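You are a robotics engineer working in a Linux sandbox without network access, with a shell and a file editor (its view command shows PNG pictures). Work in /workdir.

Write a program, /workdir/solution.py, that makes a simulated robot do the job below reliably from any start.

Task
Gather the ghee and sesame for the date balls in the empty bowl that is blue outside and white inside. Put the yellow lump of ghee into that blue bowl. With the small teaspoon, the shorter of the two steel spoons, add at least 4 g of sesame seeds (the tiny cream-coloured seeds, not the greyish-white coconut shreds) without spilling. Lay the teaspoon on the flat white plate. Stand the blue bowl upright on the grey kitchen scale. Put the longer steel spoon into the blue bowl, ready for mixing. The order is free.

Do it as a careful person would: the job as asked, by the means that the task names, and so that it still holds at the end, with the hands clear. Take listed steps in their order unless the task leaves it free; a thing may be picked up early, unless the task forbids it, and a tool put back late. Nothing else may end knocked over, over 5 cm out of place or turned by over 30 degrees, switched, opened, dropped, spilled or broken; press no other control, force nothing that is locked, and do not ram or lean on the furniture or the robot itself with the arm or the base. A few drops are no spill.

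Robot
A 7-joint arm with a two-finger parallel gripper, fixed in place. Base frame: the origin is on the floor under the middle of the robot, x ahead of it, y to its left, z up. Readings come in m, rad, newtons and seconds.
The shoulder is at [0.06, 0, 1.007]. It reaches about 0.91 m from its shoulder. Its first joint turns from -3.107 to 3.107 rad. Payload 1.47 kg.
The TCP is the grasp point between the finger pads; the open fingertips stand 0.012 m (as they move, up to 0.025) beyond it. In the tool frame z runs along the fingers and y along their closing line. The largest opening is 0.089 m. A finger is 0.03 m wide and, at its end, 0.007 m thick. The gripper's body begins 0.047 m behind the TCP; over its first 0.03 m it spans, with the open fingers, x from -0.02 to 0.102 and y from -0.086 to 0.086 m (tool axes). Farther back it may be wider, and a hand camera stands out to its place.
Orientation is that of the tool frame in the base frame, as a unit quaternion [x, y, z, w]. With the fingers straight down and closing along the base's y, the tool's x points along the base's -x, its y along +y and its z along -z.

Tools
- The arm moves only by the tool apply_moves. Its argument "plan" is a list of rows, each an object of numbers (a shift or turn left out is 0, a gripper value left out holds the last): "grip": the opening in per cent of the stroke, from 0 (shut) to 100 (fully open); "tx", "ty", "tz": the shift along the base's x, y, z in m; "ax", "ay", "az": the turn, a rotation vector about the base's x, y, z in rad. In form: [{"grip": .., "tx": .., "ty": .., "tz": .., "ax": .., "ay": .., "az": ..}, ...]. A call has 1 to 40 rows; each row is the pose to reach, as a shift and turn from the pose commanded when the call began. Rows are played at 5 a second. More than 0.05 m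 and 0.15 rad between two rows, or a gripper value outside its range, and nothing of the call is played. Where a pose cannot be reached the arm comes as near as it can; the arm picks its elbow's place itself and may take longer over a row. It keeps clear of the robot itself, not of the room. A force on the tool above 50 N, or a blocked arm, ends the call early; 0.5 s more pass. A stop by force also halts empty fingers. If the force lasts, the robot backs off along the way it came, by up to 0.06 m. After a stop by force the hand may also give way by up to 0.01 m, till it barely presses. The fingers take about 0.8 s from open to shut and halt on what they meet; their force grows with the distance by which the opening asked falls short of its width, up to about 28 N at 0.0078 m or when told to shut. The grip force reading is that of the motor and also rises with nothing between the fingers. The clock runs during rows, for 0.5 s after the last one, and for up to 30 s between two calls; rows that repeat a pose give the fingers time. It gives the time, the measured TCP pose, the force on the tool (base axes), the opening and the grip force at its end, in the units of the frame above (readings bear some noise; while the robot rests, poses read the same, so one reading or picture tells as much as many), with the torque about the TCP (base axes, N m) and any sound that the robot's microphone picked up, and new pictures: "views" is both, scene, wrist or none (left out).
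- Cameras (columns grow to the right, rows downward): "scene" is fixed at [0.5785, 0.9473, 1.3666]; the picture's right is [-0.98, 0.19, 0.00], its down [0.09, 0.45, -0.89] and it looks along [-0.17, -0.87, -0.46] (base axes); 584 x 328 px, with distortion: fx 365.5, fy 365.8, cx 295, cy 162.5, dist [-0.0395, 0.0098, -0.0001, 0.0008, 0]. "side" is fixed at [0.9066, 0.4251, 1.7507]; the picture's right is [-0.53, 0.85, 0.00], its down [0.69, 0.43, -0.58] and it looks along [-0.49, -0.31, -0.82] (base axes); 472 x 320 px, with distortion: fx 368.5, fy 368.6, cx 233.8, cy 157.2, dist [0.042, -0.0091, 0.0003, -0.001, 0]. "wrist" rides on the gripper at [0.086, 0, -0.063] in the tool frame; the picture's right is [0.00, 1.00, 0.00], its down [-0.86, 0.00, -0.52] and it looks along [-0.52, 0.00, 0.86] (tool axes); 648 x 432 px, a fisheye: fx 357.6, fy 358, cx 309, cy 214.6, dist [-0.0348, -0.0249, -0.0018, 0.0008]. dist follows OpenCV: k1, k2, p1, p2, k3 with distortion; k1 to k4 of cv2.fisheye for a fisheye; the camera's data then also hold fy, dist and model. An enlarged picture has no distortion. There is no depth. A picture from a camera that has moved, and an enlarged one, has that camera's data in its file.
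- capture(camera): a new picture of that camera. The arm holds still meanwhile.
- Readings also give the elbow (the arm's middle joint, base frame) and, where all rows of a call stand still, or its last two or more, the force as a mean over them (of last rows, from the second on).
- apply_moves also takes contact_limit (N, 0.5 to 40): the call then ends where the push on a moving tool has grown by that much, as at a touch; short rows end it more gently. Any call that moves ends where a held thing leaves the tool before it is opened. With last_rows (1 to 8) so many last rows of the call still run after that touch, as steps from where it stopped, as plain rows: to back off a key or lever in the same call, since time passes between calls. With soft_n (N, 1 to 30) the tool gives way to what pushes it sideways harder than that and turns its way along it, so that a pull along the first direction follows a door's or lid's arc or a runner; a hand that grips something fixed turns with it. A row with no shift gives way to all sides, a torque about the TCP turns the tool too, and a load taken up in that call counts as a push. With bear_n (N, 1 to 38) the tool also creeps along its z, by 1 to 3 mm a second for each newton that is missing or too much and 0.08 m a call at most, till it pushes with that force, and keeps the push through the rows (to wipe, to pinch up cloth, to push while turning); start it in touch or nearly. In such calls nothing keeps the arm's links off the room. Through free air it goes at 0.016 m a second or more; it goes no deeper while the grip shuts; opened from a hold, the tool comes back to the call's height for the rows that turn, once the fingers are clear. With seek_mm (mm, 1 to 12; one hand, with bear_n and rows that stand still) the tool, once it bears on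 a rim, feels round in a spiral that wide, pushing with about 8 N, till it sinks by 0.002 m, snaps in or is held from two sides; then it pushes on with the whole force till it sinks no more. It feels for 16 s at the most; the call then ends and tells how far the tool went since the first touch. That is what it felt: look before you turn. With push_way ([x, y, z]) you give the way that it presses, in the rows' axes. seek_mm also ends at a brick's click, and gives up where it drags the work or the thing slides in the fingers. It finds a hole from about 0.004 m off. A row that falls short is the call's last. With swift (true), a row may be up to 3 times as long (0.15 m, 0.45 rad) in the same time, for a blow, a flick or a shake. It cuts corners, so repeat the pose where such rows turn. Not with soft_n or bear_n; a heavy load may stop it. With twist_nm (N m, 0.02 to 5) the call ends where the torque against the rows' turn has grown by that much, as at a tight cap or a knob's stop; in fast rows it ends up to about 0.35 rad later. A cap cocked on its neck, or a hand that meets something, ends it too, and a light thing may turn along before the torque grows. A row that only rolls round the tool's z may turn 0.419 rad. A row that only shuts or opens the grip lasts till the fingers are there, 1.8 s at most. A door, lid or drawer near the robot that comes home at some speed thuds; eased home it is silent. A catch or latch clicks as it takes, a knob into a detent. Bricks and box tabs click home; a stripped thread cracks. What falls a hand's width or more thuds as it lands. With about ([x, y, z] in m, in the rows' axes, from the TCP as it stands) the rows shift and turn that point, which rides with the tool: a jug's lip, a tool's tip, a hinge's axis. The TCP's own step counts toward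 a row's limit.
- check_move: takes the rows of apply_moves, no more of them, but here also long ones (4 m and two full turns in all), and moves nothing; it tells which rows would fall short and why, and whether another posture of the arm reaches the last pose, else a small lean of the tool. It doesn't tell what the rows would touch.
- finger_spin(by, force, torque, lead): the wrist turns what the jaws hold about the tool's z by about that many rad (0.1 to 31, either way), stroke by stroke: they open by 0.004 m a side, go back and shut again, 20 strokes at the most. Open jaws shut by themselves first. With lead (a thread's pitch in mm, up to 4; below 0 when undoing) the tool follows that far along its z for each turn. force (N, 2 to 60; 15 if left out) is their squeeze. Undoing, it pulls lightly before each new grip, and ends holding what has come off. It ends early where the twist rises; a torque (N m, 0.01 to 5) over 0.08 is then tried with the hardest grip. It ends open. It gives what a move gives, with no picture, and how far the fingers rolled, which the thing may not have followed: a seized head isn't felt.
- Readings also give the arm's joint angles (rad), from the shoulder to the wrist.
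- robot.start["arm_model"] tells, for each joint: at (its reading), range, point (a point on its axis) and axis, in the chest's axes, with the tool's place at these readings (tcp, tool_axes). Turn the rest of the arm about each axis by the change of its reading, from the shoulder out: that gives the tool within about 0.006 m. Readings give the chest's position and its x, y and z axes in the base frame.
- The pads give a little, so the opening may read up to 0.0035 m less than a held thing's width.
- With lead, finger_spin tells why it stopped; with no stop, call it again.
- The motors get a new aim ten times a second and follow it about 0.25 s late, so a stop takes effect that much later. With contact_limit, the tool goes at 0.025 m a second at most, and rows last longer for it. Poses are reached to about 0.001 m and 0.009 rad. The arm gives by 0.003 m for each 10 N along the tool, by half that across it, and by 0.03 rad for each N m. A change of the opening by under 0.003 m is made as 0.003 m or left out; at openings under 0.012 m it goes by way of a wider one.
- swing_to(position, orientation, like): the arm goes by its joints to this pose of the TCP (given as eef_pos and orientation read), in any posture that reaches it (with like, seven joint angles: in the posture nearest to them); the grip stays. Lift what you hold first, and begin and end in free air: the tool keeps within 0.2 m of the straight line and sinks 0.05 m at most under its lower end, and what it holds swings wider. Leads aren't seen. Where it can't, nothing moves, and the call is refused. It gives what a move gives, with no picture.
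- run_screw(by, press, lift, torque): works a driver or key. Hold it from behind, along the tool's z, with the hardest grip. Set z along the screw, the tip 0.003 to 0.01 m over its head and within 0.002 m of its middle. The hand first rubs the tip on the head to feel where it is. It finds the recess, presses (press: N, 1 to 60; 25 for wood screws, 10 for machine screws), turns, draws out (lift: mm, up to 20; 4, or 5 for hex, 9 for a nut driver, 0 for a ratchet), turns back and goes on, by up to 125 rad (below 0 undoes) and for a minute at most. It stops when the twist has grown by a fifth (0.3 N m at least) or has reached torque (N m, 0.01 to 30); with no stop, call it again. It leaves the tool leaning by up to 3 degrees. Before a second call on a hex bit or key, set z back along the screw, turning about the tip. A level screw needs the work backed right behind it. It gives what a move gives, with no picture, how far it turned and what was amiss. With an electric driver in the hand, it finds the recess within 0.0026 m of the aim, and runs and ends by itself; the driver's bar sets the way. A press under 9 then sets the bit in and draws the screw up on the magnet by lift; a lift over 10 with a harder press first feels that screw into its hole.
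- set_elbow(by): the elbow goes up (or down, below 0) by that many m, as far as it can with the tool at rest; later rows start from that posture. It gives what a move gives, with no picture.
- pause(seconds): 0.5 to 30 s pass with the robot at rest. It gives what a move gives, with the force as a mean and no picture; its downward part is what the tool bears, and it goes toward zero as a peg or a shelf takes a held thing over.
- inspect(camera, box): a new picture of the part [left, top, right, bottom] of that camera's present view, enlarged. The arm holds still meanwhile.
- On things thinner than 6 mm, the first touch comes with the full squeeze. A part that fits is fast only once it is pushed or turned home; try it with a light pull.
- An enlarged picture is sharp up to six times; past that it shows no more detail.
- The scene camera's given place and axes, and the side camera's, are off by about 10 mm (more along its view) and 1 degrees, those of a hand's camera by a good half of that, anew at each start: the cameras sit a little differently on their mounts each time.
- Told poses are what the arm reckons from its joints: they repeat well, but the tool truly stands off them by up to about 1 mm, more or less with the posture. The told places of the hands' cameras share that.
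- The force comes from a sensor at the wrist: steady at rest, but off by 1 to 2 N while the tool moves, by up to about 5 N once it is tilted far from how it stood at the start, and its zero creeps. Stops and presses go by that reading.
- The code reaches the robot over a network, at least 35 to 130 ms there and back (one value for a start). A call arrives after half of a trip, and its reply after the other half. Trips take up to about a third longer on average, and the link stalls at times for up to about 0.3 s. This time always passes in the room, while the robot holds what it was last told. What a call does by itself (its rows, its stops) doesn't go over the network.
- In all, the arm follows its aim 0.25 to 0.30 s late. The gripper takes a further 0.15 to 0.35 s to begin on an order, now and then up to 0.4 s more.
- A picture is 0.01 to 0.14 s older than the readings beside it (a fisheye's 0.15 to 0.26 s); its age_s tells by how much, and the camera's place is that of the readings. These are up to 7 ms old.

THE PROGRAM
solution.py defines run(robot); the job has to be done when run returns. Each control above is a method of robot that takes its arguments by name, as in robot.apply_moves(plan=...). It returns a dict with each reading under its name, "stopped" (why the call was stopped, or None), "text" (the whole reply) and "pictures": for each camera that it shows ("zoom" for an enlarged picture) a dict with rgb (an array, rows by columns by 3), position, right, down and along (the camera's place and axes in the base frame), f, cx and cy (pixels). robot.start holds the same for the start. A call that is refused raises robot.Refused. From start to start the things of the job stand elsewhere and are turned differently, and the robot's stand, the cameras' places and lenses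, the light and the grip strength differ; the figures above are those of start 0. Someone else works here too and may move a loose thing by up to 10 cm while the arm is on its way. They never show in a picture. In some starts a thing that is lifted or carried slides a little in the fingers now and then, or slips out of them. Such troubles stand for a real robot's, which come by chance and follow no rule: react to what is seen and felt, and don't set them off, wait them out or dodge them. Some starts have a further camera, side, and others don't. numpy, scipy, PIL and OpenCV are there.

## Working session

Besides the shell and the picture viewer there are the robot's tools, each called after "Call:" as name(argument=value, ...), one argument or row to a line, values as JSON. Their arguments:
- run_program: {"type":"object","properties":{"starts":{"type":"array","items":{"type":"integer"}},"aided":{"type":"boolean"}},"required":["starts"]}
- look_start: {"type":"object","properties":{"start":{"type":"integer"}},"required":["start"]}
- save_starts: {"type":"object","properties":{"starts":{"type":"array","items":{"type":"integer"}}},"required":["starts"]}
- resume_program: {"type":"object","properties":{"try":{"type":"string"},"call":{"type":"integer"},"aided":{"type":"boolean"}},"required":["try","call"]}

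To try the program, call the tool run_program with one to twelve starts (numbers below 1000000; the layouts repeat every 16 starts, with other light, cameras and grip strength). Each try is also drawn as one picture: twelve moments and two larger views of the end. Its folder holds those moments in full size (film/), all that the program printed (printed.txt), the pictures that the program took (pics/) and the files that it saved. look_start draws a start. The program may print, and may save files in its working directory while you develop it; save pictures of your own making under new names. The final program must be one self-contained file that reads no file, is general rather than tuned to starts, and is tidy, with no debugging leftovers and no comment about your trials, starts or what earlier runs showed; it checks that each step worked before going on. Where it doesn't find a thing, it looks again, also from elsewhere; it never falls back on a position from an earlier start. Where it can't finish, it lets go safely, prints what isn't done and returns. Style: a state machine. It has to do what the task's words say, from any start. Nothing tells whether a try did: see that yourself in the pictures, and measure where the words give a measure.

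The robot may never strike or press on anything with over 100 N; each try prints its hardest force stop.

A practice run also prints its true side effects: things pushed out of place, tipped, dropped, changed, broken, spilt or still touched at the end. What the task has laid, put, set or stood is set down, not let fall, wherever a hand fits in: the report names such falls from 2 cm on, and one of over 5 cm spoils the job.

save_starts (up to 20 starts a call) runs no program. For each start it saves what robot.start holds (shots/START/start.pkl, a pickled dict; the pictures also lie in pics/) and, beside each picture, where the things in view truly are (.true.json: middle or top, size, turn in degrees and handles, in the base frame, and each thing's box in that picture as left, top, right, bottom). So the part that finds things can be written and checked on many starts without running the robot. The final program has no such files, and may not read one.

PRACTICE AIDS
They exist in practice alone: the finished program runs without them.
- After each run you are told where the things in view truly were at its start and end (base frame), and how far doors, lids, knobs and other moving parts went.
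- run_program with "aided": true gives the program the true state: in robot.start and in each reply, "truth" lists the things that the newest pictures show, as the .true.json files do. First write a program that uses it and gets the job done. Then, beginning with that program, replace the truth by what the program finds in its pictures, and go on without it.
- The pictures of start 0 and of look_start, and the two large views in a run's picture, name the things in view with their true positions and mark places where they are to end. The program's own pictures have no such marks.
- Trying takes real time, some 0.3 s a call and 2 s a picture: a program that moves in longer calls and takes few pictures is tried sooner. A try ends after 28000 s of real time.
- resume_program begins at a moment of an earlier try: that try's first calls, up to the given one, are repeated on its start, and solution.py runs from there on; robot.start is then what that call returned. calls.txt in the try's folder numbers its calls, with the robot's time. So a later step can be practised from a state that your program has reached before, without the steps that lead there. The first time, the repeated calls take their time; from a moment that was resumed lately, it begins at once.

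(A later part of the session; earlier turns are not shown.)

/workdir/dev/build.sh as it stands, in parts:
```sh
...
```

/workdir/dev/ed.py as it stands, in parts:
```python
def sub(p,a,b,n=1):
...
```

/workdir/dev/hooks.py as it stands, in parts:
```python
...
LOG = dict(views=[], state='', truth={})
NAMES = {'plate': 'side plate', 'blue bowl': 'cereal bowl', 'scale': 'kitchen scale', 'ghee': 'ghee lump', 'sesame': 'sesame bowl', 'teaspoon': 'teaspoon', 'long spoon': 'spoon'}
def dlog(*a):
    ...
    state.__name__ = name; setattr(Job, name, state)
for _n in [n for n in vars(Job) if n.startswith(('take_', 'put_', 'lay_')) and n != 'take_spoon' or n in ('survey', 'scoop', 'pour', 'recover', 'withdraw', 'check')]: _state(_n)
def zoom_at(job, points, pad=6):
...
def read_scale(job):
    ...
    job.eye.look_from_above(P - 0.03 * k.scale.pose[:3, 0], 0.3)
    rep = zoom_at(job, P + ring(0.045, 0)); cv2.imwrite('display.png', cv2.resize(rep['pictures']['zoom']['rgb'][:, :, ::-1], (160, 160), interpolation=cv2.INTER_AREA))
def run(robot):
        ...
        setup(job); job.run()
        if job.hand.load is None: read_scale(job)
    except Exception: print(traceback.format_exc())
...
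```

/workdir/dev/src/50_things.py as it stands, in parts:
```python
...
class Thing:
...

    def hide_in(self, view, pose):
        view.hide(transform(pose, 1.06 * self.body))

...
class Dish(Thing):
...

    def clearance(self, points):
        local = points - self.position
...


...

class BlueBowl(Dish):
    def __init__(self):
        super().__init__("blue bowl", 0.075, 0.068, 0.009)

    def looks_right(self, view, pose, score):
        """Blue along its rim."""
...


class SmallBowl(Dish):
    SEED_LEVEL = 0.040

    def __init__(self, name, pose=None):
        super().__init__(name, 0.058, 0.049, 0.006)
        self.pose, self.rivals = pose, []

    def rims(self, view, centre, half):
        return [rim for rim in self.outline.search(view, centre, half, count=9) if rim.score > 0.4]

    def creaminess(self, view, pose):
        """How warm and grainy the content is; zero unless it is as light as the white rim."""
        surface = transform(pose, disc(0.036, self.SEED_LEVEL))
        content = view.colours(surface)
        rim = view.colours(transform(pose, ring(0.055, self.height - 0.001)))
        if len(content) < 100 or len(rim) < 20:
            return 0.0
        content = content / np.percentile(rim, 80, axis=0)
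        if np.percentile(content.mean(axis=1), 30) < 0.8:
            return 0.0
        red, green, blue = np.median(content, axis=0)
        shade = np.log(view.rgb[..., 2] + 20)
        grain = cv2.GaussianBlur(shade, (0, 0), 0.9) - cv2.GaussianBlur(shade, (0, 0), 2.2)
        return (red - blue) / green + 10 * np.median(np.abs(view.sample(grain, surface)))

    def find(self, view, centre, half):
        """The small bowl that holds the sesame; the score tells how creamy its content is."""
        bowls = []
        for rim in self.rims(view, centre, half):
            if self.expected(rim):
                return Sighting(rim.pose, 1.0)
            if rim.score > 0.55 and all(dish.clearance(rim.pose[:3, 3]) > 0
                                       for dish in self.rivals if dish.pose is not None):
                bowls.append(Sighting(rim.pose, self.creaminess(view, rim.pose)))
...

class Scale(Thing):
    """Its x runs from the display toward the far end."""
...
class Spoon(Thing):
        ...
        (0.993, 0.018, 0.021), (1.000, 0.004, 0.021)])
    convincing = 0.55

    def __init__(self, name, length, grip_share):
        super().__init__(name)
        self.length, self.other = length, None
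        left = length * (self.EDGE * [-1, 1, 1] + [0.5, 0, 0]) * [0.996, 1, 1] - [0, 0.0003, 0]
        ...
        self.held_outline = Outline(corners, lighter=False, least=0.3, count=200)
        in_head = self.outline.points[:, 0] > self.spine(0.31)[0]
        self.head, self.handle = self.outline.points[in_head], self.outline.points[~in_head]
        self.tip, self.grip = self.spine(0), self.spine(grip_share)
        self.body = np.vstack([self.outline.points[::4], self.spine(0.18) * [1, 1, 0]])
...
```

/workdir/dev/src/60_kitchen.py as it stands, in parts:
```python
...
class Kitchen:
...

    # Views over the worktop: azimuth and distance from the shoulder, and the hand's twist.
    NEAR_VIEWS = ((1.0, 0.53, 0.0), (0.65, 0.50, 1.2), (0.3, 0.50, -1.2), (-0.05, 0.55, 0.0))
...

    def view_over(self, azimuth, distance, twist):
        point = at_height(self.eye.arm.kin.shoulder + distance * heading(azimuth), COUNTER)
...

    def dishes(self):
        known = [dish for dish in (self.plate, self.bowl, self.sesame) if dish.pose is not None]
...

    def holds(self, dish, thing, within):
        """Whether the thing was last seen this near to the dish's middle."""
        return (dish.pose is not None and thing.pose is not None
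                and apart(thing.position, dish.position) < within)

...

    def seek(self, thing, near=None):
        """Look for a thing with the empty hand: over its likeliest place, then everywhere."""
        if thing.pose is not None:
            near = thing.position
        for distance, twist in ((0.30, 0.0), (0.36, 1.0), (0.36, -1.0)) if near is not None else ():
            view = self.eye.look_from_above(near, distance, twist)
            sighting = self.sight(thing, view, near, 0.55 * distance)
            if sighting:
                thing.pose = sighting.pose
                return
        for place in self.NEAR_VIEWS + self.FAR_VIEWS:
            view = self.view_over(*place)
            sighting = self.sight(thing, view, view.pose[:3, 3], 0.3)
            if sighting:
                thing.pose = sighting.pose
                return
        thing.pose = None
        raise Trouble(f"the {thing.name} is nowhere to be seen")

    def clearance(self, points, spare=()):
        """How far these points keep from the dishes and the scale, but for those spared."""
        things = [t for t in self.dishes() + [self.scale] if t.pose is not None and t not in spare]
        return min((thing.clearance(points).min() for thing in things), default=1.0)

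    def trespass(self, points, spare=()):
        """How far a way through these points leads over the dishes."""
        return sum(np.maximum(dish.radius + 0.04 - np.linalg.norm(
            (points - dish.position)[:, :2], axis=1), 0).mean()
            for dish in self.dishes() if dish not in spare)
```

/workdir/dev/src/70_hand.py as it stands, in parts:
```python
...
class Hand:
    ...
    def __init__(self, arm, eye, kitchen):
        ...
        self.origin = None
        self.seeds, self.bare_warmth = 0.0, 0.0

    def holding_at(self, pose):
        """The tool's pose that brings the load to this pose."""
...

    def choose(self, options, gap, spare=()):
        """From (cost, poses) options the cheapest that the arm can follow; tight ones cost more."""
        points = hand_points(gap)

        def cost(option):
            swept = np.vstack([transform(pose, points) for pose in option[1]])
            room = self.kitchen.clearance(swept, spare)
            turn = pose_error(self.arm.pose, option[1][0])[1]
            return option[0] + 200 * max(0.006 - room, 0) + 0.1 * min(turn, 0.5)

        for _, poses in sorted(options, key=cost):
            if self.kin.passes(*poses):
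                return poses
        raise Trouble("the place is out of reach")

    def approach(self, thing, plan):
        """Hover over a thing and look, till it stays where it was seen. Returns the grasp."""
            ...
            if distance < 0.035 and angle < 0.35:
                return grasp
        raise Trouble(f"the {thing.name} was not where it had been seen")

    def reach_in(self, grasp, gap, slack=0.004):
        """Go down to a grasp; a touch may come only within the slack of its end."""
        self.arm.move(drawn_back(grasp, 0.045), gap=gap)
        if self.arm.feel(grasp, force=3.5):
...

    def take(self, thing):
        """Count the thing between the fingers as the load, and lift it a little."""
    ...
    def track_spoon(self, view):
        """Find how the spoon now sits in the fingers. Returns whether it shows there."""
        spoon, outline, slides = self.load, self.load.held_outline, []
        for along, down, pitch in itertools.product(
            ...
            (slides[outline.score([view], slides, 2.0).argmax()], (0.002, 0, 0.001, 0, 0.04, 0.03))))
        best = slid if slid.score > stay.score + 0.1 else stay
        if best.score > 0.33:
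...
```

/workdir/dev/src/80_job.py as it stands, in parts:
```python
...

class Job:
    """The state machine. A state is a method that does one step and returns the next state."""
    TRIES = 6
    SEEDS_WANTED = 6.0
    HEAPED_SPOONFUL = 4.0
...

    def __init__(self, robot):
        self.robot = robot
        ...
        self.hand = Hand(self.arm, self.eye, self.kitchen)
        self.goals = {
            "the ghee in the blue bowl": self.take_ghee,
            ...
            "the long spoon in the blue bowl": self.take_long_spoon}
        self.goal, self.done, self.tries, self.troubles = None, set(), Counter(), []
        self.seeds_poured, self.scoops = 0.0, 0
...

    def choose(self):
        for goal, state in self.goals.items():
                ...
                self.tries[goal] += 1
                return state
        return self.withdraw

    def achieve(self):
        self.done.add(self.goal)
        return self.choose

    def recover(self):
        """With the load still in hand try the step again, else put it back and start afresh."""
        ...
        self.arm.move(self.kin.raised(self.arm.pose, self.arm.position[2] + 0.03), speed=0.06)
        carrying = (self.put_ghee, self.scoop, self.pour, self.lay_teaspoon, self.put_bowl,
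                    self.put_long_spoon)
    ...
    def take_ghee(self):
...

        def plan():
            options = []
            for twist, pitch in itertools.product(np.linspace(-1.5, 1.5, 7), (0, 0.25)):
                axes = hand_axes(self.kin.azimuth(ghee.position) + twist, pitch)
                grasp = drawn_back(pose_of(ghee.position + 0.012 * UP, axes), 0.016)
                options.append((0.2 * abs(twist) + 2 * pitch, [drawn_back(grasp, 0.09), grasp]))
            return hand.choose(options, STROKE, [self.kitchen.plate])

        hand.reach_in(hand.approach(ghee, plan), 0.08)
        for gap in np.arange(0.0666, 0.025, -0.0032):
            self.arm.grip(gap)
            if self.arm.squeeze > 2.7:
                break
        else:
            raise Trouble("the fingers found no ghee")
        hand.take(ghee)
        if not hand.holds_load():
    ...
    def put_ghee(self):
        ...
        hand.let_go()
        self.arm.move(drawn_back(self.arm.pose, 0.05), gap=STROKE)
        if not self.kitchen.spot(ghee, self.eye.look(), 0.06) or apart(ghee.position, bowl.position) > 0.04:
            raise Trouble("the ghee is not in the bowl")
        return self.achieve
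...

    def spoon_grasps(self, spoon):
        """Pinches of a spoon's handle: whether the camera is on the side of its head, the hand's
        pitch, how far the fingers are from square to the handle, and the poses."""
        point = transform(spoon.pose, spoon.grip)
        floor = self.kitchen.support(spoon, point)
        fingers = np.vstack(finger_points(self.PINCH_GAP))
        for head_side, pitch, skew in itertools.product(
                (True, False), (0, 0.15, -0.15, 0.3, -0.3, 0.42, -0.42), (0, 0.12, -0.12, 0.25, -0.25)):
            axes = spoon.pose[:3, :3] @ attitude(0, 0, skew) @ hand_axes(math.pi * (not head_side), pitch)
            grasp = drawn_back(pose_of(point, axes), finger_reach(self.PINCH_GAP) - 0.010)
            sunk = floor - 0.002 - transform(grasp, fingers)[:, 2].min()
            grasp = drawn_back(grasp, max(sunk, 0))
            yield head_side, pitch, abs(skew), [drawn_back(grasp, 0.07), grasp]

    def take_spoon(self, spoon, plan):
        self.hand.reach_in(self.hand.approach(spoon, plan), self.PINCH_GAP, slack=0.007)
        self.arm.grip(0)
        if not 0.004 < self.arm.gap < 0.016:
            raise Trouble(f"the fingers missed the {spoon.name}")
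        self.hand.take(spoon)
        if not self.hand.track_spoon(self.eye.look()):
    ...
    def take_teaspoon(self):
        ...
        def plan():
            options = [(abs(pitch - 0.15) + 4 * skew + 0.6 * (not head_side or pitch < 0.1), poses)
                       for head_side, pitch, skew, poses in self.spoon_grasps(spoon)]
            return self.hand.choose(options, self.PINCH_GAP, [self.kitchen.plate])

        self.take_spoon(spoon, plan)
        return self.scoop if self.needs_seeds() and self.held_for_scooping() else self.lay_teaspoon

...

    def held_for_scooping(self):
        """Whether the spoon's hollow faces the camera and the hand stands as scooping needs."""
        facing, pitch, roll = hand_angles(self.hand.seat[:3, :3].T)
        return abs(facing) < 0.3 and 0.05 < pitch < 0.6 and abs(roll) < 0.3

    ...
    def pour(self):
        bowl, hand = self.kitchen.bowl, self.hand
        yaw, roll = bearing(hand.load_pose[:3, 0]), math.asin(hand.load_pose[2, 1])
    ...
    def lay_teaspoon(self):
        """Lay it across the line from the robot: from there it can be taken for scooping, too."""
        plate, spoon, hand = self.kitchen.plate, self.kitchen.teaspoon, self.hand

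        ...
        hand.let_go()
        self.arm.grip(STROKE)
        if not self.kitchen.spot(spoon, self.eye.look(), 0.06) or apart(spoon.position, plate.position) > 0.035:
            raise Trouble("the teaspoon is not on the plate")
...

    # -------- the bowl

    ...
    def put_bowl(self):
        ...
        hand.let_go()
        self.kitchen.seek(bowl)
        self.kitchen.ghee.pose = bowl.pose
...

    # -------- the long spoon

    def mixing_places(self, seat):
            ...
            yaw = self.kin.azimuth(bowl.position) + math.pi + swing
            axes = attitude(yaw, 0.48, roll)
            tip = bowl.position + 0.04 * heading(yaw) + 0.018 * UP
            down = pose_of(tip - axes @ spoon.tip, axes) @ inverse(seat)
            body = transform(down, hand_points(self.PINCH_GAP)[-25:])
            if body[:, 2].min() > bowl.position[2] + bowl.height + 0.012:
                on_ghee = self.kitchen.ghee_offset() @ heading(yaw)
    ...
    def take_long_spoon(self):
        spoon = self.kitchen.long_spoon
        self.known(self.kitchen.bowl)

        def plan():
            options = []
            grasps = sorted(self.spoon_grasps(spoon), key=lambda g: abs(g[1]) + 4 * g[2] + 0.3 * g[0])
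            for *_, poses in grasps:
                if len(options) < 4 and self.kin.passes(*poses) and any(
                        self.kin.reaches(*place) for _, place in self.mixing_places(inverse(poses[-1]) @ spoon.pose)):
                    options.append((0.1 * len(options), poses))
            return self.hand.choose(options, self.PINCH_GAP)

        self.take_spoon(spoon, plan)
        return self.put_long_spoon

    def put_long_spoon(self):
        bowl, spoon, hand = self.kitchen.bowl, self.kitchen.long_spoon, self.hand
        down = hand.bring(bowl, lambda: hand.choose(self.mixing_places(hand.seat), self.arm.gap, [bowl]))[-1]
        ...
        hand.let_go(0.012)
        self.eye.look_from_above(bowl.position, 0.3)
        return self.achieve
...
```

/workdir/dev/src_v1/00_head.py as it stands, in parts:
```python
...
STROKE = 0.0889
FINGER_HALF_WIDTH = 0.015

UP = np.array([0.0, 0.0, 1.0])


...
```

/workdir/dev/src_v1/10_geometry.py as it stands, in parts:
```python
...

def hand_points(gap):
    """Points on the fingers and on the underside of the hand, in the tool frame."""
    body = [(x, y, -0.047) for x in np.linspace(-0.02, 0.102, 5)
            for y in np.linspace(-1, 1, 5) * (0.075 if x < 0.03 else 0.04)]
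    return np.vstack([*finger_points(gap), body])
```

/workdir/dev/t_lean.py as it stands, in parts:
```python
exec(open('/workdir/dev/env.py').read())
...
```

View /workdir/v/m.jpg

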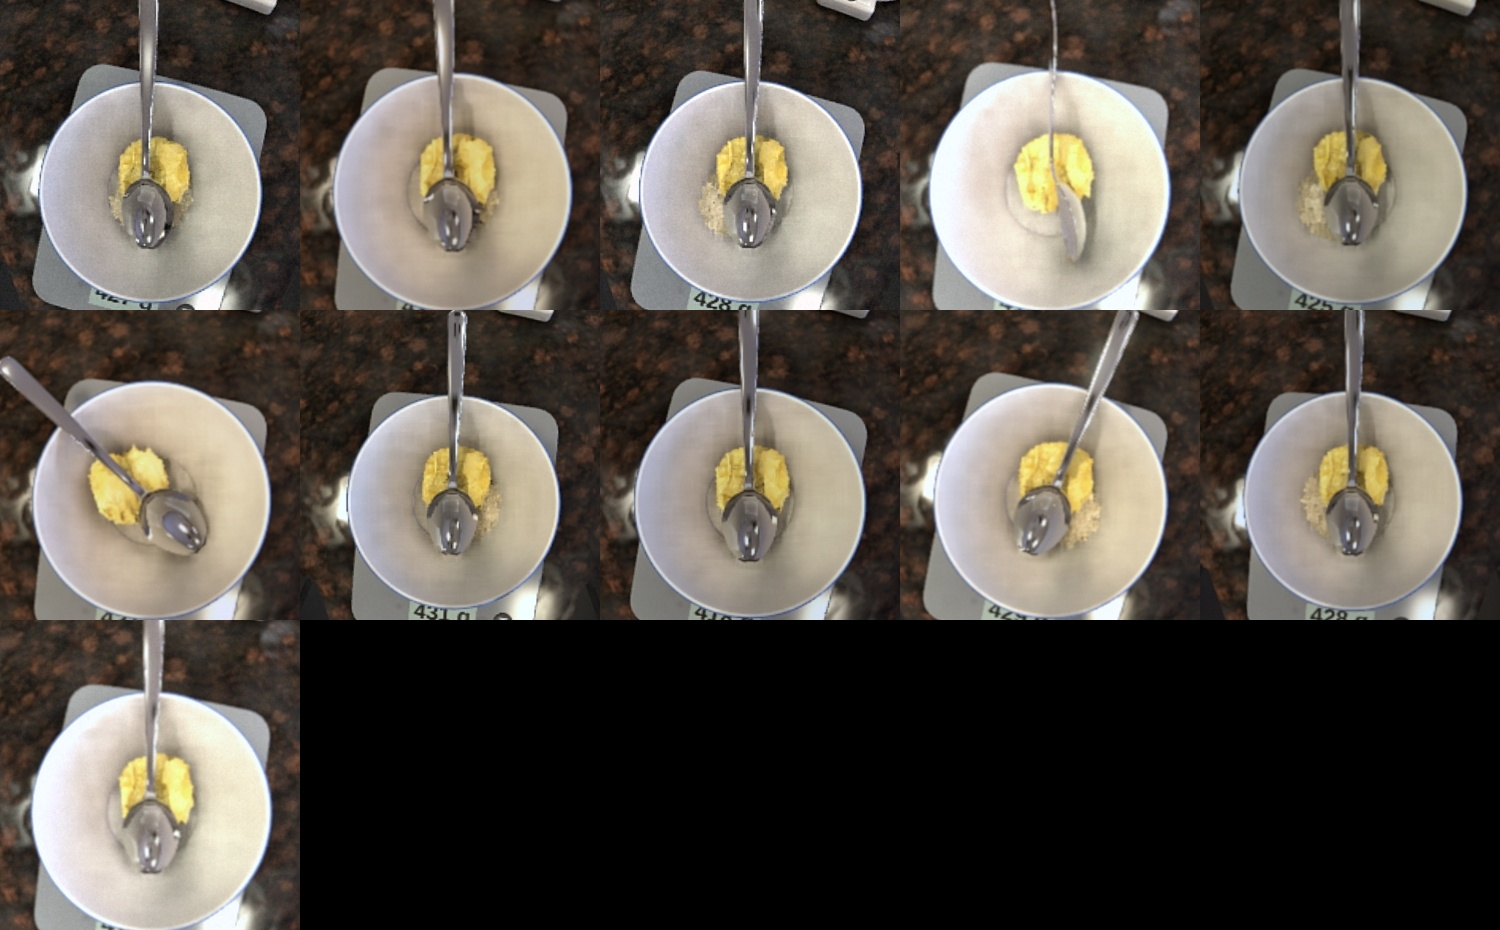

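```bash
cd /workdir; python - <<'E'
exec(open('/workdir/dev/env.py').read())
ims=[]
for f in sorted(glob.glob('/workdir/runs/01[345]*/display.png')):
    im=cv2.imread(f); cv2.putText(im,f[14:26],(2,14),0,.45,(0,0,255),1); ims.append(im)
    print(f[14:26],[l.split()[1] for l in open(f.replace('display.png','log.txt')) if 'covered' in l], open(f.replace('display.png','printed.txt')).read().strip().split('\n')[-1][:120])
cv2.imwrite('/workdir/v/m.jpg',tile(ims,6))
E
```

```text
013_start107 [] tries [1, 5, 6, 1, 1] scoops 3 seeds 6.0
014_start105 ['0.99', '0.98', '0.34', '0.32', '0.33', '0.34', '0.32', '0.91'] tries [6, 6, 1, 1, 1] scoops 2 seeds 3.4 [0.99, 0.91] t 717.5
014_start107 ['0.94', '0.93', '0.1', '0.73', '0.74', '0.08', '0.92', '0.88', '0.11'] tries [1, 1, 1, 1] scoops 3 seeds 8.6 [0.94, 0.73, 0.92] t 250.1
014_start114 [] tries [1, 6, 6, 1, 2] scoops 0 seeds 0.0 None t 705.6
014_start20/ ['0.96', '0.94', '0.39', '0.4', '0.32', '0.32', '0.34', '0.97', '0.99', '0.34', '0.33', '0.35', '0.34', '0.34', '0.94', '0.97', '0.35', '0.35', '0.36', '0.34', '0.34', '0.79', '0.77', '0.34', '0.34', '0.33', '0.33', '0.33', '0.71', '0.68', '0.31', '0.32', '0.35', '0.36', '0.35', '0.81', '0.86', '0.36', '0.35', '0.33', '0.34', '0.34'] tries [3, 6, 1, 1, 1] scoops 6 seeds 15.0 [0.96, 0.97, 0.94, 0.79, 0.71, 0.81] t 724.5
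015_start105 [] tries [2, 6, 6, 1, 2] scoops 0 seeds 0.0 None t 397.5
015_start108 ['0.86', '0.77', '0.12', '0.94', '0.94', '0.13', '0.91', '0.88', '0.14'] tries [1, 2, 1, 1] scoops 3 seeds 9.0 [0.86, 0.94, 0.91] t 287.7
015_start109 [] tries [1, 6, 1, 1, 1] scoops 0 seeds 0.0 None t 278.0
015_start111 ['0.8', '0.85', '0.14', '0.81', '0.81', '0.15', '0.8', '0.8', '0.13'] tries [1, 2, 1, 1] scoops 3 seeds 7.7 [0.8, 0.81, 0.8] t 293.5
015_start112 ['0.85', '0.63', '0.23', '0.77', '0.82', '0.26', '0.76', '0.77', '0.21'] tries [1, 2, 1, 1] scoops 3 seeds 6.3 [0.85, 0.77, 0.76] t 293.1
015_start114 [] tries [1, 6, 1, 1, 1] scoops 0 seeds 0.0 None t 357.6
```

View /workdir/v/m.jpg

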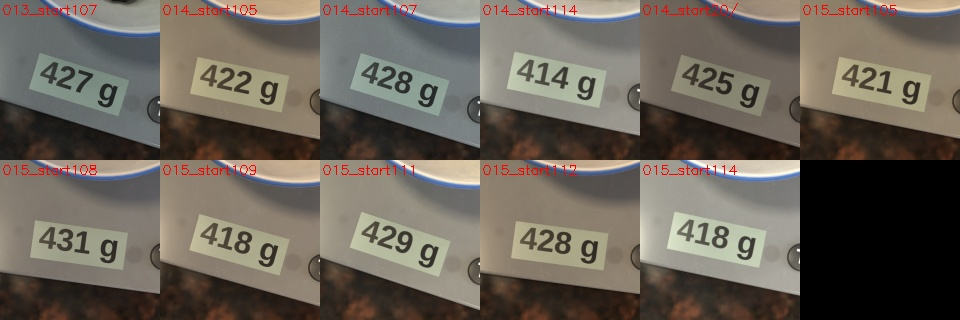

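```bash
cd /workdir; cat > dev/t_disp.py <<'E'
exec(open('/workdir/dev/env.py').read())
ims=[]
for f in sorted(glob.glob('/workdir/runs/%s*/views.pkl'%sys.argv[1])):
    D=loadv(f.split('/')[-2]); T={}
    for x in D: T.update(x['T'])
    t=T['kitchen scale']; P=pose_of(at_height(t['centre'],.918),attitude(math.radians(t['yaw']+90)))
    G=np.array([[(x,y,0) for y in np.arange(.06,-.04,-.0007)] for x in np.arange(-.055,-.11,-.0007)])
    row=[u8(x['view'].sample(x['view'].rgb,transform(P,G))) for x in D if x['tag'] in('put_bowl','weigh') and not x['load']][-1:]
    for im in row: cv2.putText(im,f[14:26],(2,10),0,.4,(0,0,255),1); ims.append(im)
cv2.imwrite('/workdir/v/m.jpg',tile(ims,6))
E
python dev/t_disp.py '01[345]'
```

```text
(no output)
```

View /workdir/v/m.jpg

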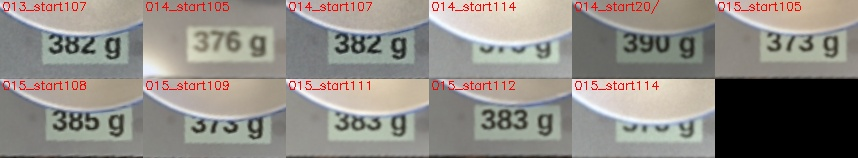

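```bash
cd /workdir; cat dev/ed.py; cp -r dev/src dev/src_v2; python - <<'E'
exec(open('dev/ed.py').read())
cut('10_geometry.py','def hand_points','@@END@@','''def hand_points(gap):
    """Points along the edges of the fingers and, last, on the underside of the hand."""
    corners = finger_points(gap).reshape(4, 3, 5, 3)
    edges = np.linspace(corners, np.roll(corners, -1, axis=2), 4, endpoint=False)
    body = [(x, y, -0.047) for x in np.linspace(-0.02, 0.102, 5)
            for y in np.linspace(-1, 1, 5) * (0.075 if x < 0.03 else 0.04)]
    return np.vstack([edges.reshape(-1, 3), body])


''') if False else None
E
```

```text
def sub(p,a,b,n=1):
    p='/workdir/dev/src/'+p if '/' not in p else p
    s=open(p).read(); assert a in s,(p,a); open(p,'w').write(s.replace(a,b) if n==0 else s.replace(a,b,n))
def cut(p,a,b,new):
    p='/workdir/dev/src/'+p if '/' not in p else p
    s=open(p).read(); i=s.index(a); j=s.index(b,i) if b else len(s); open(p,'w').write(s[:i]+new+s[j:])
```

```bash
cd /workdir; python - <<'E'
exec(open('dev/ed.py').read())
cut('10_geometry.py','def hand_points',None,'''def hand_points(gap):
    """Points along the edges of the fingers and on the underside of the hand."""
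    corners = finger_points(gap).reshape(4, 3, 5, 3)
    edges = np.linspace(corners, np.roll(corners, -1, axis=2), 4, endpoint=False)
    return np.vstack([edges.reshape(-1, 3), HAND_UNDERSIDE])


''')
sub('00_head.py','FINGER_HALF_WIDTH = 0.015\n','''FINGER_HALF_WIDTH = 0.015
HAND_UNDERSIDE = np.array([(x, y, -0.047) for x in np.linspace(-0.02, 0.102, 5)
                           for y in np.linspace(-1, 1, 5) * (0.075 if x < 0.03 else 0.04)])
''')
# ---- things
cut('50_things.py','class SmallBowl','class Scale','''class SmallBowl(Dish):
    """One of the bowls of ingredients; `find` picks out the one with the sesame."""

    SEED_LEVEL = 0.040

    def __init__(self, name, pose=None):
        super().__init__(name, 0.058, 0.049, 0.006)
        self.pose, self.rivals = pose, []

    def creaminess(self, view, pose):
        """How evenly light and how warm the content shows, measured against the white rim."""
        content = view.colours(transform(pose, disc(0.036, self.SEED_LEVEL)))
        rim = view.colours(transform(pose, ring(0.055, self.height - 0.001)))
        if len(content) < 100 or len(rim) < 20:
            return 0.0
        content = content / np.percentile(rim, 80, axis=0)
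        red, green, blue = np.median(content, axis=0)
        return np.percentile(content.mean(axis=1), 15) + min((red - blue) / green, 0.3)

    def bowls(self, view, centre, half):
        """The small bowls round a centre, each scored by the creaminess of its content."""
        return [Sighting(rim.pose, 2.0 if self.expected(rim) else self.creaminess(view, rim.pose))
                for rim in self.outline.search(view, centre, half, count=9)
                if rim.score > (0.4 if self.expected(rim) else 0.58)
                and all(dish.clearance(rim.pose[:3, 3]) > 0
                        for dish in self.rivals if dish.pose is not None)]

    def find(self, view, centre, half):
        best = max(self.bowls(view, centre, half), key=lambda bowl: bowl.score, default=None)
        return best if best and best.score > 0.99 else None


''')
sub('50_things.py','''        in_head = self''','''        self.leaning_outline = Outline(
            corners @ attitude(0, self.LEAN).T, turns=90, lighter=False, least=0.6)
        in_head = self''')
sub('50_things.py','''    convincing = 0.55

    def __init__(self, name, length''','''    LEAN = 0.48
    convincing = 0.55

    def __init__(self, name, length''')
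sub('50_things.py','''    def hide_in(self, view, pose):
        for part''','''    def leans_in(self, view, bowl):
        """Whether it shows with its head down in the bowl and its handle over the rim."""
        outline, middle = self.leaning_outline, bowl.position + 0.05 * UP
        for guess in outline.search(view, middle, 0.06, count=2):
            pose, score = outline.fit([view], guess.pose, (0.002, 0.002, 0.004, 0.08, 0.04, 0.02))
            head = transform(pose, attitude(0, self.LEAN) @ self.spine(0.16))
            if score > 0.5 and apart(head, middle) < 0.045:
                return True
        return False

    def hide_in(self, view, pose):
        for part''')
# ---- kitchen
cut('60_kitchen.py','    # Views over the worktop','    def __init__','''    # Views of the worktop: the azimuth and distance from the shoulder of the point looked at,
    # the hand's twist and the camera's distance. Two low ones pin down the camera's seat.
    NEAR_VIEWS = ((1.0, 0.53, 0.0, 0.42), (0.65, 0.50, 1.2, 0.42), (0.3, 0.50, -1.2, 0.42),
                  (-0.05, 0.55, 0.0, 0.42))
    LOW_VIEWS = ((0.5, 0.50, 1.5, 0.22), (0.5, 0.50, -1.5, 0.22))
    FAR_VIEWS = ((-0.45, 0.55, 0.0, 0.42), (0.05, 0.70, 0.5, 0.42), (0.5, 0.38, 0.0, 0.42),
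                 (0.5, 0.68, -0.5, 0.42), (0.9, 0.70, 0.0, 0.42), (1.3, 0.50, 0.0, 0.42))

''')
cut('60_kitchen.py','    def view_over','    def dishes','''    def view_over(self, azimuth, reach, twist, distance):
        point = at_height(self.eye.arm.kin.shoulder + reach * heading(azimuth), COUNTER)
        return self.eye.look_from_above(point, distance, twist)

    def survey(self):
        """Look over the worktop and note where each thing shows best."""
        places = self.NEAR_VIEWS[:2] + self.LOW_VIEWS + self.NEAR_VIEWS[2:]
        views = self.eye.calibrate([self.view_over(*place) for place in places])
        for thing in (self.plate, self.scale, self.bowl, self.ghee, self.teaspoon, self.long_spoon):
            sightings = [self.sight(thing, view, view.pose[:3, 3], 0.3) for view in views]
            best = max(filter(None, sightings), key=lambda s: s.score, default=None)
            thing.pose = best.pose if best else None
        self.sort_bowls(views)

    def sort_bowls(self, views):
        """Note the small bowls in these views and look closely into the creamiest for sesame."""
        self.sesame.pose, self.other_bowls = None, []
        bowls = [bowl for view in views
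                 for bowl in self.sesame.bowls(view, at_height(view.pose[:3, 3], COUNTER), 0.3)]
        for pose, _ in sorted(bowls, key=lambda bowl: -bowl.score):
            if all(apart(pose[:3, 3], bowl.position) > 0.08 for bowl in self.other_bowls):
                self.other_bowls.append(SmallBowl("small bowl", pose))
        for bowl in self.other_bowls[:3]:
            view = self.eye.look_from_above(bowl.position, 0.26)
            sighting = self.sight(self.sesame, view, bowl.position, 0.1)
            if sighting:
                self.sesame.pose = sighting.pose
                self.other_bowls.remove(bowl)
                return True
        return False

''')
cut('60_kitchen.py','    def seek(','    def clearance','''    def seek(self, thing, near=None):
        """Look for a thing with the empty hand: over its likeliest place, then everywhere."""
        if thing.pose is not None:
            near = thing.position
        if thing is self.sesame:
            found = any(self.sort_bowls([self.view_over(*place) for place in places])
                        for places in (self.NEAR_VIEWS, self.FAR_VIEWS))
        else:
            sighting = next(filter(None, self.sightings(thing, near)), None)
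            found, thing.pose = bool(sighting), sighting and sighting.pose
        if not found:
            raise Trouble(f"the {thing.name} is nowhere to be seen")

    def sightings(self, thing, near):
        """What one view after the other shows of a thing."""
        if near is not None:
            for distance, twist in ((0.30, 0.0), (0.36, 1.0), (0.36, -1.0)):
                view = self.eye.look_from_above(near, distance, twist)
                yield self.sight(thing, view, near, 0.55 * distance)
        for place in self.NEAR_VIEWS + self.FAR_VIEWS:
            view = self.view_over(*place)
            yield self.sight(thing, view, view.pose[:3, 3], 0.3)

    def rests_on(self, thing, base, within):
        """Look afresh at both: whether the thing lies this near to the middle of its base."""
        inward = -0.05 * heading(self.eye.arm.kin.azimuth(base.position))
        view = self.eye.look_from_above(base.position + inward, 0.3)
        for each in (base, thing):
            if not self.spot(each, view):
                self.seek(each)
        return self.holds(base, thing, within)

    def leans_in(self, spoon, bowl):
        """Look afresh, from up to three sides: whether the spoon leans in the bowl."""
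        for twist in (0.0, 1.0, -1.0):
            view = self.eye.look_from_above(bowl.position, 0.33, twist)
            if self.spot(bowl, view) and spoon.leans_in(view, bowl):
                return True
        return False

''')
sub('60_kitchen.py','''    def holds(self, dish, thing, within):
        """Whether the thing was last seen this near to the dish's middle."""
        return (dish.pose is not None and thing.pose is not None
                and apart(thing.position, dish.position) < within)''','''    def holds(self, base, thing, within):
        """Whether the thing was last seen this near to the middle of the base."""
        return (base.pose is not None and thing.pose is not None
                and apart(thing.position, base.position) < within)''')
sub('60_kitchen.py','''        return min((thing.clearance(points).min() for thing in things), default=1.0)''','''        return min((thing.clearance(points).min() - self.HEAP * (thing in self.other_bowls)
                    for thing in things), default=1.0)''')
sub('60_kitchen.py','''1.3, 0.50, 0.0, 0.42))
''','''1.3, 0.50, 0.0, 0.42))
    HEAP = 0.004
''')
# ---- hand
sub('70_hand.py','''        self.seeds, self.bare_warmth = 0.0, 0.0
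''','''        self.seeds, self.bare_warmth = 0.0, 0.0
        self.grasps_tried = []
''')
cut('70_hand.py','    def choose(','        for _, poses in sorted(options, key=cost)','''    def choose(self, options, gap, spare=()):
        """From (cost, poses) options the cheapest that the arm can follow.

        Those that leave the hand little room cost more, and so do grasps that were tried before.
        """
        points = hand_points(gap)

        def cost(option):
            price, poses = option
            room = self.kitchen.clearance(np.vstack([transform(p, points) for p in poses]), spare)
            turn = pose_error(self.arm.pose, poses[0])[1]
            repeats = sum(np.all(np.less(pose_error(poses[-1], grasp), (0.009, 0.08)))
                          for grasp in self.grasps_tried)
            return price + 300 * max(0.007 - room, 0) + 0.1 * min(turn, 0.5) + 0.7 * repeats

''')
sub('70_hand.py','''                return grasp
''','''                self.grasps_tried.append(grasp)
                return grasp
''')
cut('70_hand.py','        self.arm.move(drawn_back(grasp, 0.045), gap=gap)','    def take(','''        self.arm.grip(gap)
        self.arm.move(drawn_back(grasp, 0.065))
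        if self.arm.feel(grasp, force=3.5) and pose_error(self.arm.pose, grasp)[0] > slack:
            raise Trouble("the fingers met something on their way down")

''')
cut('70_hand.py','        spoon, outline, slides','        best = slid','''        outline, slides = self.load.held_outline, []
        pinch = transform(inverse(self.seat), [0, 0, 0.017])
        for along, down, pitch in itertools.product(
                np.arange(-0.021, 0.022, 0.003), (0, 0.004, 0.008), np.arange(-0.7, 0.71, 0.05)):
            axes = attitude(0, pitch)
            slides.append(pose_of(pinch + axes @ ([along, 0, -down] - pinch), axes))
        slides = self.load_pose @ np.array(slides)
        likeliest = slides[outline.score([view], slides, 2.0).argmax()]
        stay = outline.fit([view], self.load_pose, (0.0005, 0.0003, 0, 0, 0.01, 0.01), pinch)
        slid = outline.fit([view], likeliest, (0.002, 0, 0.001, 0, 0.04, 0.03), pinch)
''')
# ---- job
cut('80_job.py','class Job:','    SEEDS_WANTED','''GHEE = "the ghee in the blue bowl"
SESAME = "the sesame in the blue bowl"
TEASPOON = "the teaspoon on the plate"
BOWL = "the blue bowl on the scale"
LONG_SPOON = "the long spoon in the blue bowl"


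class Job:
    """The state machine. A state is a method that does one step and returns the next state."""

    TRIES = 8
''')
sub('80_job.py','SEEDS_WANTED = 6.0','SEEDS_WANTED = 5.5')
cut('80_job.py','        self.goals = {','        self.goal, self.done','''        self.goals = {GHEE: self.take_ghee, SESAME: self.take_teaspoon,
                      TEASPOON: self.take_teaspoon, BOWL: self.take_bowl,
                      LONG_SPOON: self.take_long_spoon}
''')
sub('80_job.py','''                return state
        return self.withdraw
''','''                return state
        return self.review
''')
sub('80_job.py','''    def recover(self):''','''    def review(self):
        """Look once more at what has been set down; what no longer holds is done again."""
        for goal, holds in ((TEASPOON, self.teaspoon_on_plate), (BOWL, self.bowl_on_scale),
                            (LONG_SPOON, self.long_spoon_in_bowl)):
            if goal in self.done:
                self.done.remove(goal)
                if not holds():
                    return self.choose
                self.done.add(goal)
        return self.withdraw

    def recover(self):''')
cut('80_job.py','        self.arm.move(drawn_back(self.arm.pose, 0.05), gap=STROKE)','            raise Trouble("the ghee is not','''        if not self.kitchen.rests_on(ghee, bowl, 0.045):
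''')
cut('80_job.py','    def spoon_grasps','    def take_spoon','''    def spoon_grasps(self, spoon):
        """Pinches of a spoon's handle: whether the camera is on the side of its head, the hand's
        pitch, a price for straying from the best pinch, and the poses.

        A spoon may rest rolled to one side. The hand rolls half as far: square enough not to
        turn it over, level enough for both fingertips to reach the handle.
        """
        yaw, roll = bearing(spoon.pose[:3, 0]), math.asin(spoon.pose[2, 1])
        fingers = np.vstack(finger_points(self.PINCH_GAP))
        for head_side, pitch, skew, slide in itertools.product(
                (True, False), (0, 0.15, -0.15, 0.3, -0.3, 0.42, -0.42),
                (0, 0.12, -0.12, 0.25, -0.25), (0, 0.12)):
            point = transform(spoon.pose, spoon.spine(spoon.grip_share - slide))
            axes = attitude(yaw, 0, roll / 2 + skew) @ hand_axes(math.pi * (not head_side), pitch)
            grasp = drawn_back(pose_of(point, axes), finger_reach(self.PINCH_GAP) - 0.010)
            lowest = transform(grasp, fingers)[:, 2].min()
            grasp = drawn_back(grasp, max(self.kitchen.support(spoon, point) - 0.002 - lowest, 0))
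            yield head_side, pitch, 4 * abs(skew) + 8 * slide, [drawn_back(grasp, 0.08), grasp]

''')
sub('80_job.py','''            options = [(abs(pitch - 0.15) + 4 * skew + 0.6 * (not head_side or pitch < 0.1), poses)
                       for head_side, pitch, skew, poses in''','''            options = [(price + abs(pitch - 0.15) + 0.9 * (not head_side or pitch < 0.1), poses)
                       for head_side, pitch, price, poses in''')
cut('80_job.py','        return self.scoop if self.needs_seeds()','    def held_for_scooping','''        ready = self.goal == SESAME and self.held_for_scooping()
        return self.scoop if ready else self.lay_teaspoon

''')
sub('80_job.py','''        return abs(facing) < 0.3 and 0.05 < pitch < 0.6 and abs(roll) < 0.3''','''        reach = transform(self.hand.seat, self.hand.load.tip)[0]
        return abs(facing) < 0.3 and 0.03 < pitch < 0.6 and abs(roll) < 0.3 and reach > 0.07''')
sub('80_job.py','''        self.done.add(self.goal)
        self.goal = "the teaspoon on the plate"''','''        self.done.add(SESAME)
        self.goal = TEASPOON''')
cut('80_job.py','''        self.arm.grip(STROKE)
        if not self.kitchen.spot(spoon''','    # -------- the bowl','''        if not self.teaspoon_on_plate():
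            raise Trouble("the teaspoon is not on the plate")
        return self.achieve if self.goal == TEASPOON else self.choose

    def teaspoon_on_plate(self):
        return self.kitchen.rests_on(self.kitchen.teaspoon, self.kitchen.plate, 0.035)

''')
sub('80_job.py','plate, spoon, hand = self.kitchen.plate, self.kitchen.teaspoon, self.hand','plate, hand = self.kitchen.plate, self.hand')
cut('80_job.py','        self.kitchen.seek(bowl)','    # -------- the long spoon','''        if not self.bowl_on_scale():
            raise Trouble("the bowl is not on the middle of the scale")
        self.kitchen.ghee.pose = bowl.pose
        self.kitchen.spot(self.kitchen.ghee, self.eye.look(), 0.05)
        return self.achieve

    def bowl_on_scale(self):
        return self.kitchen.rests_on(self.kitchen.bowl, self.kitchen.scale, 0.04)

''')
sub('80_job.py','attitude(yaw, 0.48, roll)','attitude(yaw, spoon.LEAN, roll)')
sub('80_job.py','''            body = transform(down, hand_points(self.PINCH_GAP)[-25:])
            if body[:, 2].min() > bowl.position[2] + bowl.height + 0.012:''','''            if transform(down, HAND_UNDERSIDE)[:, 2].min() > bowl.position[2] + bowl.height + 0.012:''')
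cut('80_job.py','''        def plan():
            options = []
            grasps = sorted''','        self.take_spoon(spoon, plan)\n        return self.put_long','''        def plan():
            options = []
            grasps = [(price + abs(pitch) + 0.3 * head_side, poses)
                      for head_side, pitch, price, poses in self.spoon_grasps(spoon)]
            for price, poses in grasps:
                seat = inverse(poses[-1]) @ spoon.pose
                options.append((price, poses))
            return self.hand.choose(options, self.PINCH_GAP)

''')
cut('80_job.py','        self.eye.look_from_above(bowl.position, 0.3)','\n\ndef run','''        if not self.long_spoon_in_bowl():
            raise Trouble("the long spoon does not lean in the bowl")
        return self.achieve

    def long_spoon_in_bowl(self):
        return self.kitchen.leans_in(self.kitchen.long_spoon, self.kitchen.bowl)
''')
sub('80_job.py','bowl, spoon, hand = self.kitchen.bowl, self.kitchen.long_spoon, self.hand','bowl, hand = self.kitchen.bowl, self.hand')
sub('50_things.py','''        self.tip, self.grip = self.spine(0), self.spine(grip_share)''','''        self.tip = self.spine(0)''')
sub('50_things.py','''        self.length, self.other = length, None''','''        self.length, self.grip_share, self.other = length, grip_share, None''')
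E
grep -n "\.grip\b" dev/src/*.py dev/hooks.py | grep -v "arm.grip"
```

```text
dev/hooks.py:41:    dlog('   track', ok, round(float(self.load.held_outline.score([view], self.load_pose)), 2), 'moved', f3(transform(d, self.load.grip) - self.load.grip), f3(rotation_vector(d[:3, :3])), 'angles', f3(hand_angles(self.seat[:3, :3].T)), versus(self.load.name, self.load_pose, MID[self.load.name]))
```

```bash
cd /workdir; python - <<'E'
exec(open('dev/ed.py').read())
sub('70_hand.py','def choose(self, options, gap, spare=()):','def choose(self, options, gap, spare=(), usable=bool):')
sub('70_hand.py','''            if self.kin.passes(*poses):
                return poses
        raise Trouble("the place''','''            if self.kin.passes(*poses) and usable(poses):
                return poses
        raise Trouble("the place''')
cut('80_job.py','''        self.known(self.kitchen.bowl)

        def plan():
            options = []
            grasps = [''','        self.take_spoon(spoon, plan)\n        return self.put_long','''        self.known(self.kitchen.bowl)
        if self.tries[LONG_SPOON] > 1 and self.long_spoon_in_bowl():
            return self.achieve

        def leads_into_bowl(poses):
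            places = self.mixing_places(inverse(poses[-1]) @ spoon.pose)
            return any(self.kin.reaches(*place) for _, place in places)

        def plan():
            options = [(price + abs(pitch) + 0.3 * head_side, poses)
                       for head_side, pitch, price, poses in self.spoon_grasps(spoon)]
            return self.hand.choose(options, self.PINCH_GAP, usable=leads_into_bowl)

''')
sub('dev/hooks.py',"f3(transform(d, self.load.grip) - self.load.grip)","f3(transform(d, self.load.spine(self.load.grip_share)) - self.load.spine(self.load.grip_share))")
sub('dev/hooks.py',"'withdraw', 'check')","'withdraw', 'review')")
sub('dev/hooks.py',"if job.hand.load is None: read_scale(job)","pass")
E
cat > dev/t_bowls2.py <<'E'
exec(open('/workdir/dev/env.py').read())
R=pickle.load(open('/workdir/dev/bowls.pkl','rb')); cache={}; F=[]; s=SmallBowl('s')
for r in R:
    key=(r['run'],r['i'])
    if key not in cache: cache={key:View(r['pic'],r['pose'],r['gap'],r['m'],r['c'])}
    F.append((r['lab'],s.creaminess(cache[key],r['rim']),r['dist'],r['score']))
for lo,hi in ((0.36,1),(0,0.36)):
  for lab in sorted(set(f[0] for f in F)):
    A=np.array([f[1:] for f in F if f[0]==lab and lo<f[2]<hi and f[1]>0]).reshape(-1,3)
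    if len(A): print(lo,lab,len(A),np.percentile(A[:,0],(0,10,50,90,100)).round(3),np.percentile(A[:,2],(0,10,50)).round(2))
E
python dev/t_bowls2.py
cat > dev/t_lean.py <<'E'
exec(open('/workdir/dev/env.py').read())
k=kitchen(); sp=k.long_spoon
for f in sorted(glob.glob('/workdir/runs/01[345]*/views.pkl')):
    D=loadv(f.split('/')[-2]); out=[]; T={}
    for x in D: T.update(x['T'])
    for x in [x for x in D if x['tag']=='put_bowl' and not x['load']][-1:]+[x for x in D if x['tag'] in('put_long_spoon','final') and not x['load']]:
        v=x['view']; b=at_height(T['cereal bowl']['centre'],.918); o=sp.leaning_outline; best=[]
        for g in o.search(v,b+.05*UP,.06,count=2):
            pose,score=o.fit([v],g.pose,(0.002,0.002,0.004,0.08,0.04,0.02)); best.append((round(score,2),round(apart(transform(pose,attitude(0,.48)@sp.spine(.16)),b),3)))
        t=T['kitchen scale']; k.scale.pose=pose_of(at_height(t['centre'],.9),attitude(math.radians(t['yaw']+90)))
        s=k.sight(k.scale,v,k.scale.position,.13); k.bowl.pose=pose_of(b,np.eye(3)); s2=k.sight(k.bowl,v,b,.13)
        out.append((max(best),s and round(s.score,2),s2 and round(s2.score,2)))
    print(f[14:26],*out)
E
python dev/t_lean.py
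```

```text
0.36 cardamom bowl 4 [0.536 0.541 0.571 0.607 0.614] [0.65 0.65 0.69]
0.36 cereal bowl 6 [0.981 1.028 1.101 1.144 1.163] [0.51 0.53 0.56]
0.36 coconut bowl 54 [0.664 0.726 0.794 0.838 0.867] [0.77 0.78 0.83]
0.36 other 360 [0.396 0.524 0.67  0.85  1.118] [0.5  0.67 0.75]
0.36 pistachio bowl 53 [0.604 0.677 0.707 0.755 0.783] [0.61 0.69 0.76]
0.36 sesame bowl 103 [0.994 1.129 1.216 1.265 1.306] [0.65 0.73 0.77]
0.36 walnut bowl 6 [0.586 0.596 0.618 0.67  0.672] [0.75 0.75 0.77]
0 cardamom bowl 2 [0.529 0.533 0.545 0.557 0.56 ] [0.79 0.79 0.79]
0 cereal bowl 1 [1.03 1.03 1.03 1.03 1.03] [0.55 0.55 0.55]
0 coconut bowl 28 [0.61  0.726 0.794 0.84  0.865] [0.79 0.82 0.85]
0 other 60 [0.529 0.556 0.611 0.806 0.92 ] [0.61 0.68 0.72]
0 pistachio bowl 29 [0.593 0.621 0.657 0.694 0.722] [0.69 0.71 0.75]
0 sesame bowl 29 [1.068 1.078 1.143 1.181 1.217] [0.68 0.69 0.71]
013_start107 ((0.37, 0.105), 0.59, 0.5) ((0.44, 0.005), 0.58, 0.48)
014_start105 ((0.4, 0.122), 0.49, 0.76) ((0.48, 0.007), 0.54, 0.51)
014_start107 ((0.36, 0.108), 0.56, 0.47) ((0.5, 0.007), 0.57, 0.48)
014_start114 ((0.38, 0.112), 0.56, 0.56) ((0.34, 0.104), 0.55, 0.55)
014_start20/ ((0.37, 0.115), 0.56, 0.49) ((0.56, 0.014), 0.53, 0.44)
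015_start105 ((0.36, 0.109), 0.52, 0.54) ((0.59, 0.022), 0.48, 0.55) ((0.54, 0.021), 0.51, 0.54) ((0.49, 0.023), 0.47, 0.58)
015_start108 ((0.36, 0.1), 0.6, 0.49) ((0.44, 0.004), 0.58, 0.46) ((0.59, 0.016), 0.57, 0.5) ((0.42, 0.004), 0.55, 0.49)
015_start109 ((0.33, 0.104), 0.59, 0.49) ((0.61, 0.018), 0.56, 0.48) ((0.6, 0.018), 0.59, 0.43) ((0.59, 0.018), 0.5, 0.48)
015_start111 ((0.32, 0.106), 0.55, 0.43) ((0.55, 0.015), 0.56, 0.44) ((0.49, 0.014), 0.55, 0.42) ((0.55, 0.014), 0.54, None)
015_start112 ((0.3, 0.105), 0.51, 0.48) ((0.6, 0.015), 0.52, 0.45) ((0.6, 0.014), 0.55, 0.5) ((0.41, 0.008), 0.5, 0.44)
015_start114 ((0.38, 0.1), 0.56, 0.56) ((0.53, 0.017), 0.54, 0.54) ((0.57, 0.018), 0.58, 0.53) ((0.43, 0.007), 0.51, 0.55)
```

```bash
cd /workdir; cat > dev/t_rim.py <<'E'
exec(open('/workdir/dev/env.py').read())
S={}
for f in sorted(glob.glob('/workdir/runs/015*/views.pkl')):
    D=loadv(f.split('/')[-2])
    for x in D[5:]:
        t=x['T'].get('cereal bowl')
        if not t or x['load']=='blue bowl' : continue
        v=x['view']; b=np.array(t['centre'])-.034*UP
        if v.sees(b+ring(.075,.068)).mean()<.4: continue
        row=[]
        for r in (.072,.073,.0735,.074,.0745,.075):
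            o=Outline(ring(r,.0685),least=.4); s=o.fit([v],pose_of(b,np.eye(3)),o.steps); row.append((s.score,apart(s.pose[:3,3],b)*1000))
        S.setdefault((x['tag'],b[2]>.91),[]).append(row)
for k,A in S.items():
    A=np.array(A); print(k,len(A),A[...,0].min(0).round(2),np.median(A[...,0],0).round(2),A[...,1].mean(0).round(1))
E
python dev/t_rim.py
```

```text
('recover', np.False_) 1 [0.33 0.63 0.74 0.79 0.8  0.76] [0.33 0.63 0.74 0.79 0.8  0.76] [4.8 1.2 1.2 1.1 1.  1. ]
('take_bowl', np.False_) 6 [0.27 0.55 0.7  0.76 0.76 0.71] [0.29 0.59 0.72 0.78 0.79 0.79] [3.5 2.  2.1 2.3 2.6 2.8]
('put_bowl', np.True_) 12 [0.22 0.51 0.63 0.61 0.54 0.43] [0.28 0.65 0.69 0.68 0.59 0.49] [2.5 1.  1.1 1.1 1.3 1.4]
('put_long_spoon', np.True_) 12 [0.19 0.52 0.63 0.61 0.53 0.44] [0.28 0.62 0.68 0.68 0.63 0.56] [2.6 1.2 1.3 1.3 1.6 1.9]
('final', np.True_) 12 [0.17 0.5  0.61 0.6  0.52 0.41] [0.22 0.62 0.67 0.68 0.6  0.49] [2.7 1.2 1.2 1.3 1.4 1.9]
('display', np.True_) 12 [0.45 0.65 0.71 0.74 0.75 0.74] [0.48 0.73 0.77 0.79 0.78 0.77] [2.9 1.6 1.2 1.  1.  1.2]
('take_ghee', np.False_) 2 [0.71 0.75 0.76 0.77 0.77 0.77] [0.72 0.76 0.77 0.77 0.78 0.77] [1.9 2.3 2.7 3.1 3.7 4.2]
('put_ghee', np.False_) 10 [0.27 0.44 0.47 0.46 0.45 0.42] [0.35 0.55 0.65 0.69 0.7  0.69] [2.8 1.4 1.4 1.4 1.3 1.3]
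('pour', np.False_) 18 [0.35 0.43 0.56 0.73 0.78 0.68] [0.43 0.55 0.73 0.8  0.82 0.79] [3.5 2.2 1.6 1.4 1.2 1.1]
```

```bash
cd /workdir; python - <<'E'
exec(open('dev/ed.py').read())
sub('50_things.py','''        super().__init__("blue bowl", 0.075, 0.068, 0.009)
''','''        super().__init__("blue bowl", 0.075, 0.068, 0.009)
        self.outline = Outline(ring(self.WHITE_RADIUS, self.height + 0.0005), least=0.4)
''')
sub('50_things.py','''class BlueBowl(Dish):
''','''class BlueBowl(Dish):
    WHITE_RADIUS = 0.074

''')
sub('50_things.py','if score > 0.5 and apart(head, middle) < 0.045:','if score > 0.4 and apart(head, middle) < 0.04:')
E
cat dev/t_plan.py | head -40; bash dev/build.sh; python -m pyflakes solution.py 2>/dev/null | head
```

```text
exec(open('/workdir/dev/env.py').read())
class R: 
    start=pickle.load(open('/workdir/shots/0/start.pkl','rb')); Refused=KeyError
j=Job(R); k=j.kitchen; sp=k.teaspoon
for q4 in (.4,.47,.55,.62,.7,.8): print(q4,round(float(np.linalg.norm(transform(j.kin.forward(np.array([0,.2,0,q4,0,1.2,0]))[0],[0,0,-.25])-j.kin.shoulder)),4),end='; ')
print()
for pos in ((.688,.213),(.653,.249),(.72,.25),(.75,.25)):
  for pitch,dz in ((.15,0),(.15,-.004),(.5,0)):
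    k.sesame.pose=pose_of([*pos,.9],np.eye(3)); sp.pose=np.eye(4); j.hand.load=sp
    g=drawn_back(pose_of(sp.grip,hand_axes(0,pitch)),finger_reach(.022)-.010-dz); j.hand.seat=inverse(g); out=[]
    for j.scoops in range(3):
        try: p=j.scooping_path(); a=hand_angles(p[0][:3,:3]); out.append((round(wrap(a[0]-j.kin.azimuth(k.sesame.position)),2),round(a[2],2),round(min(j.kin.solve(x)[3] for x in p),2)))
        except Trouble: out.append(None)
    print(pos,pitch,dz,str(out).replace('np.float64',''))
```

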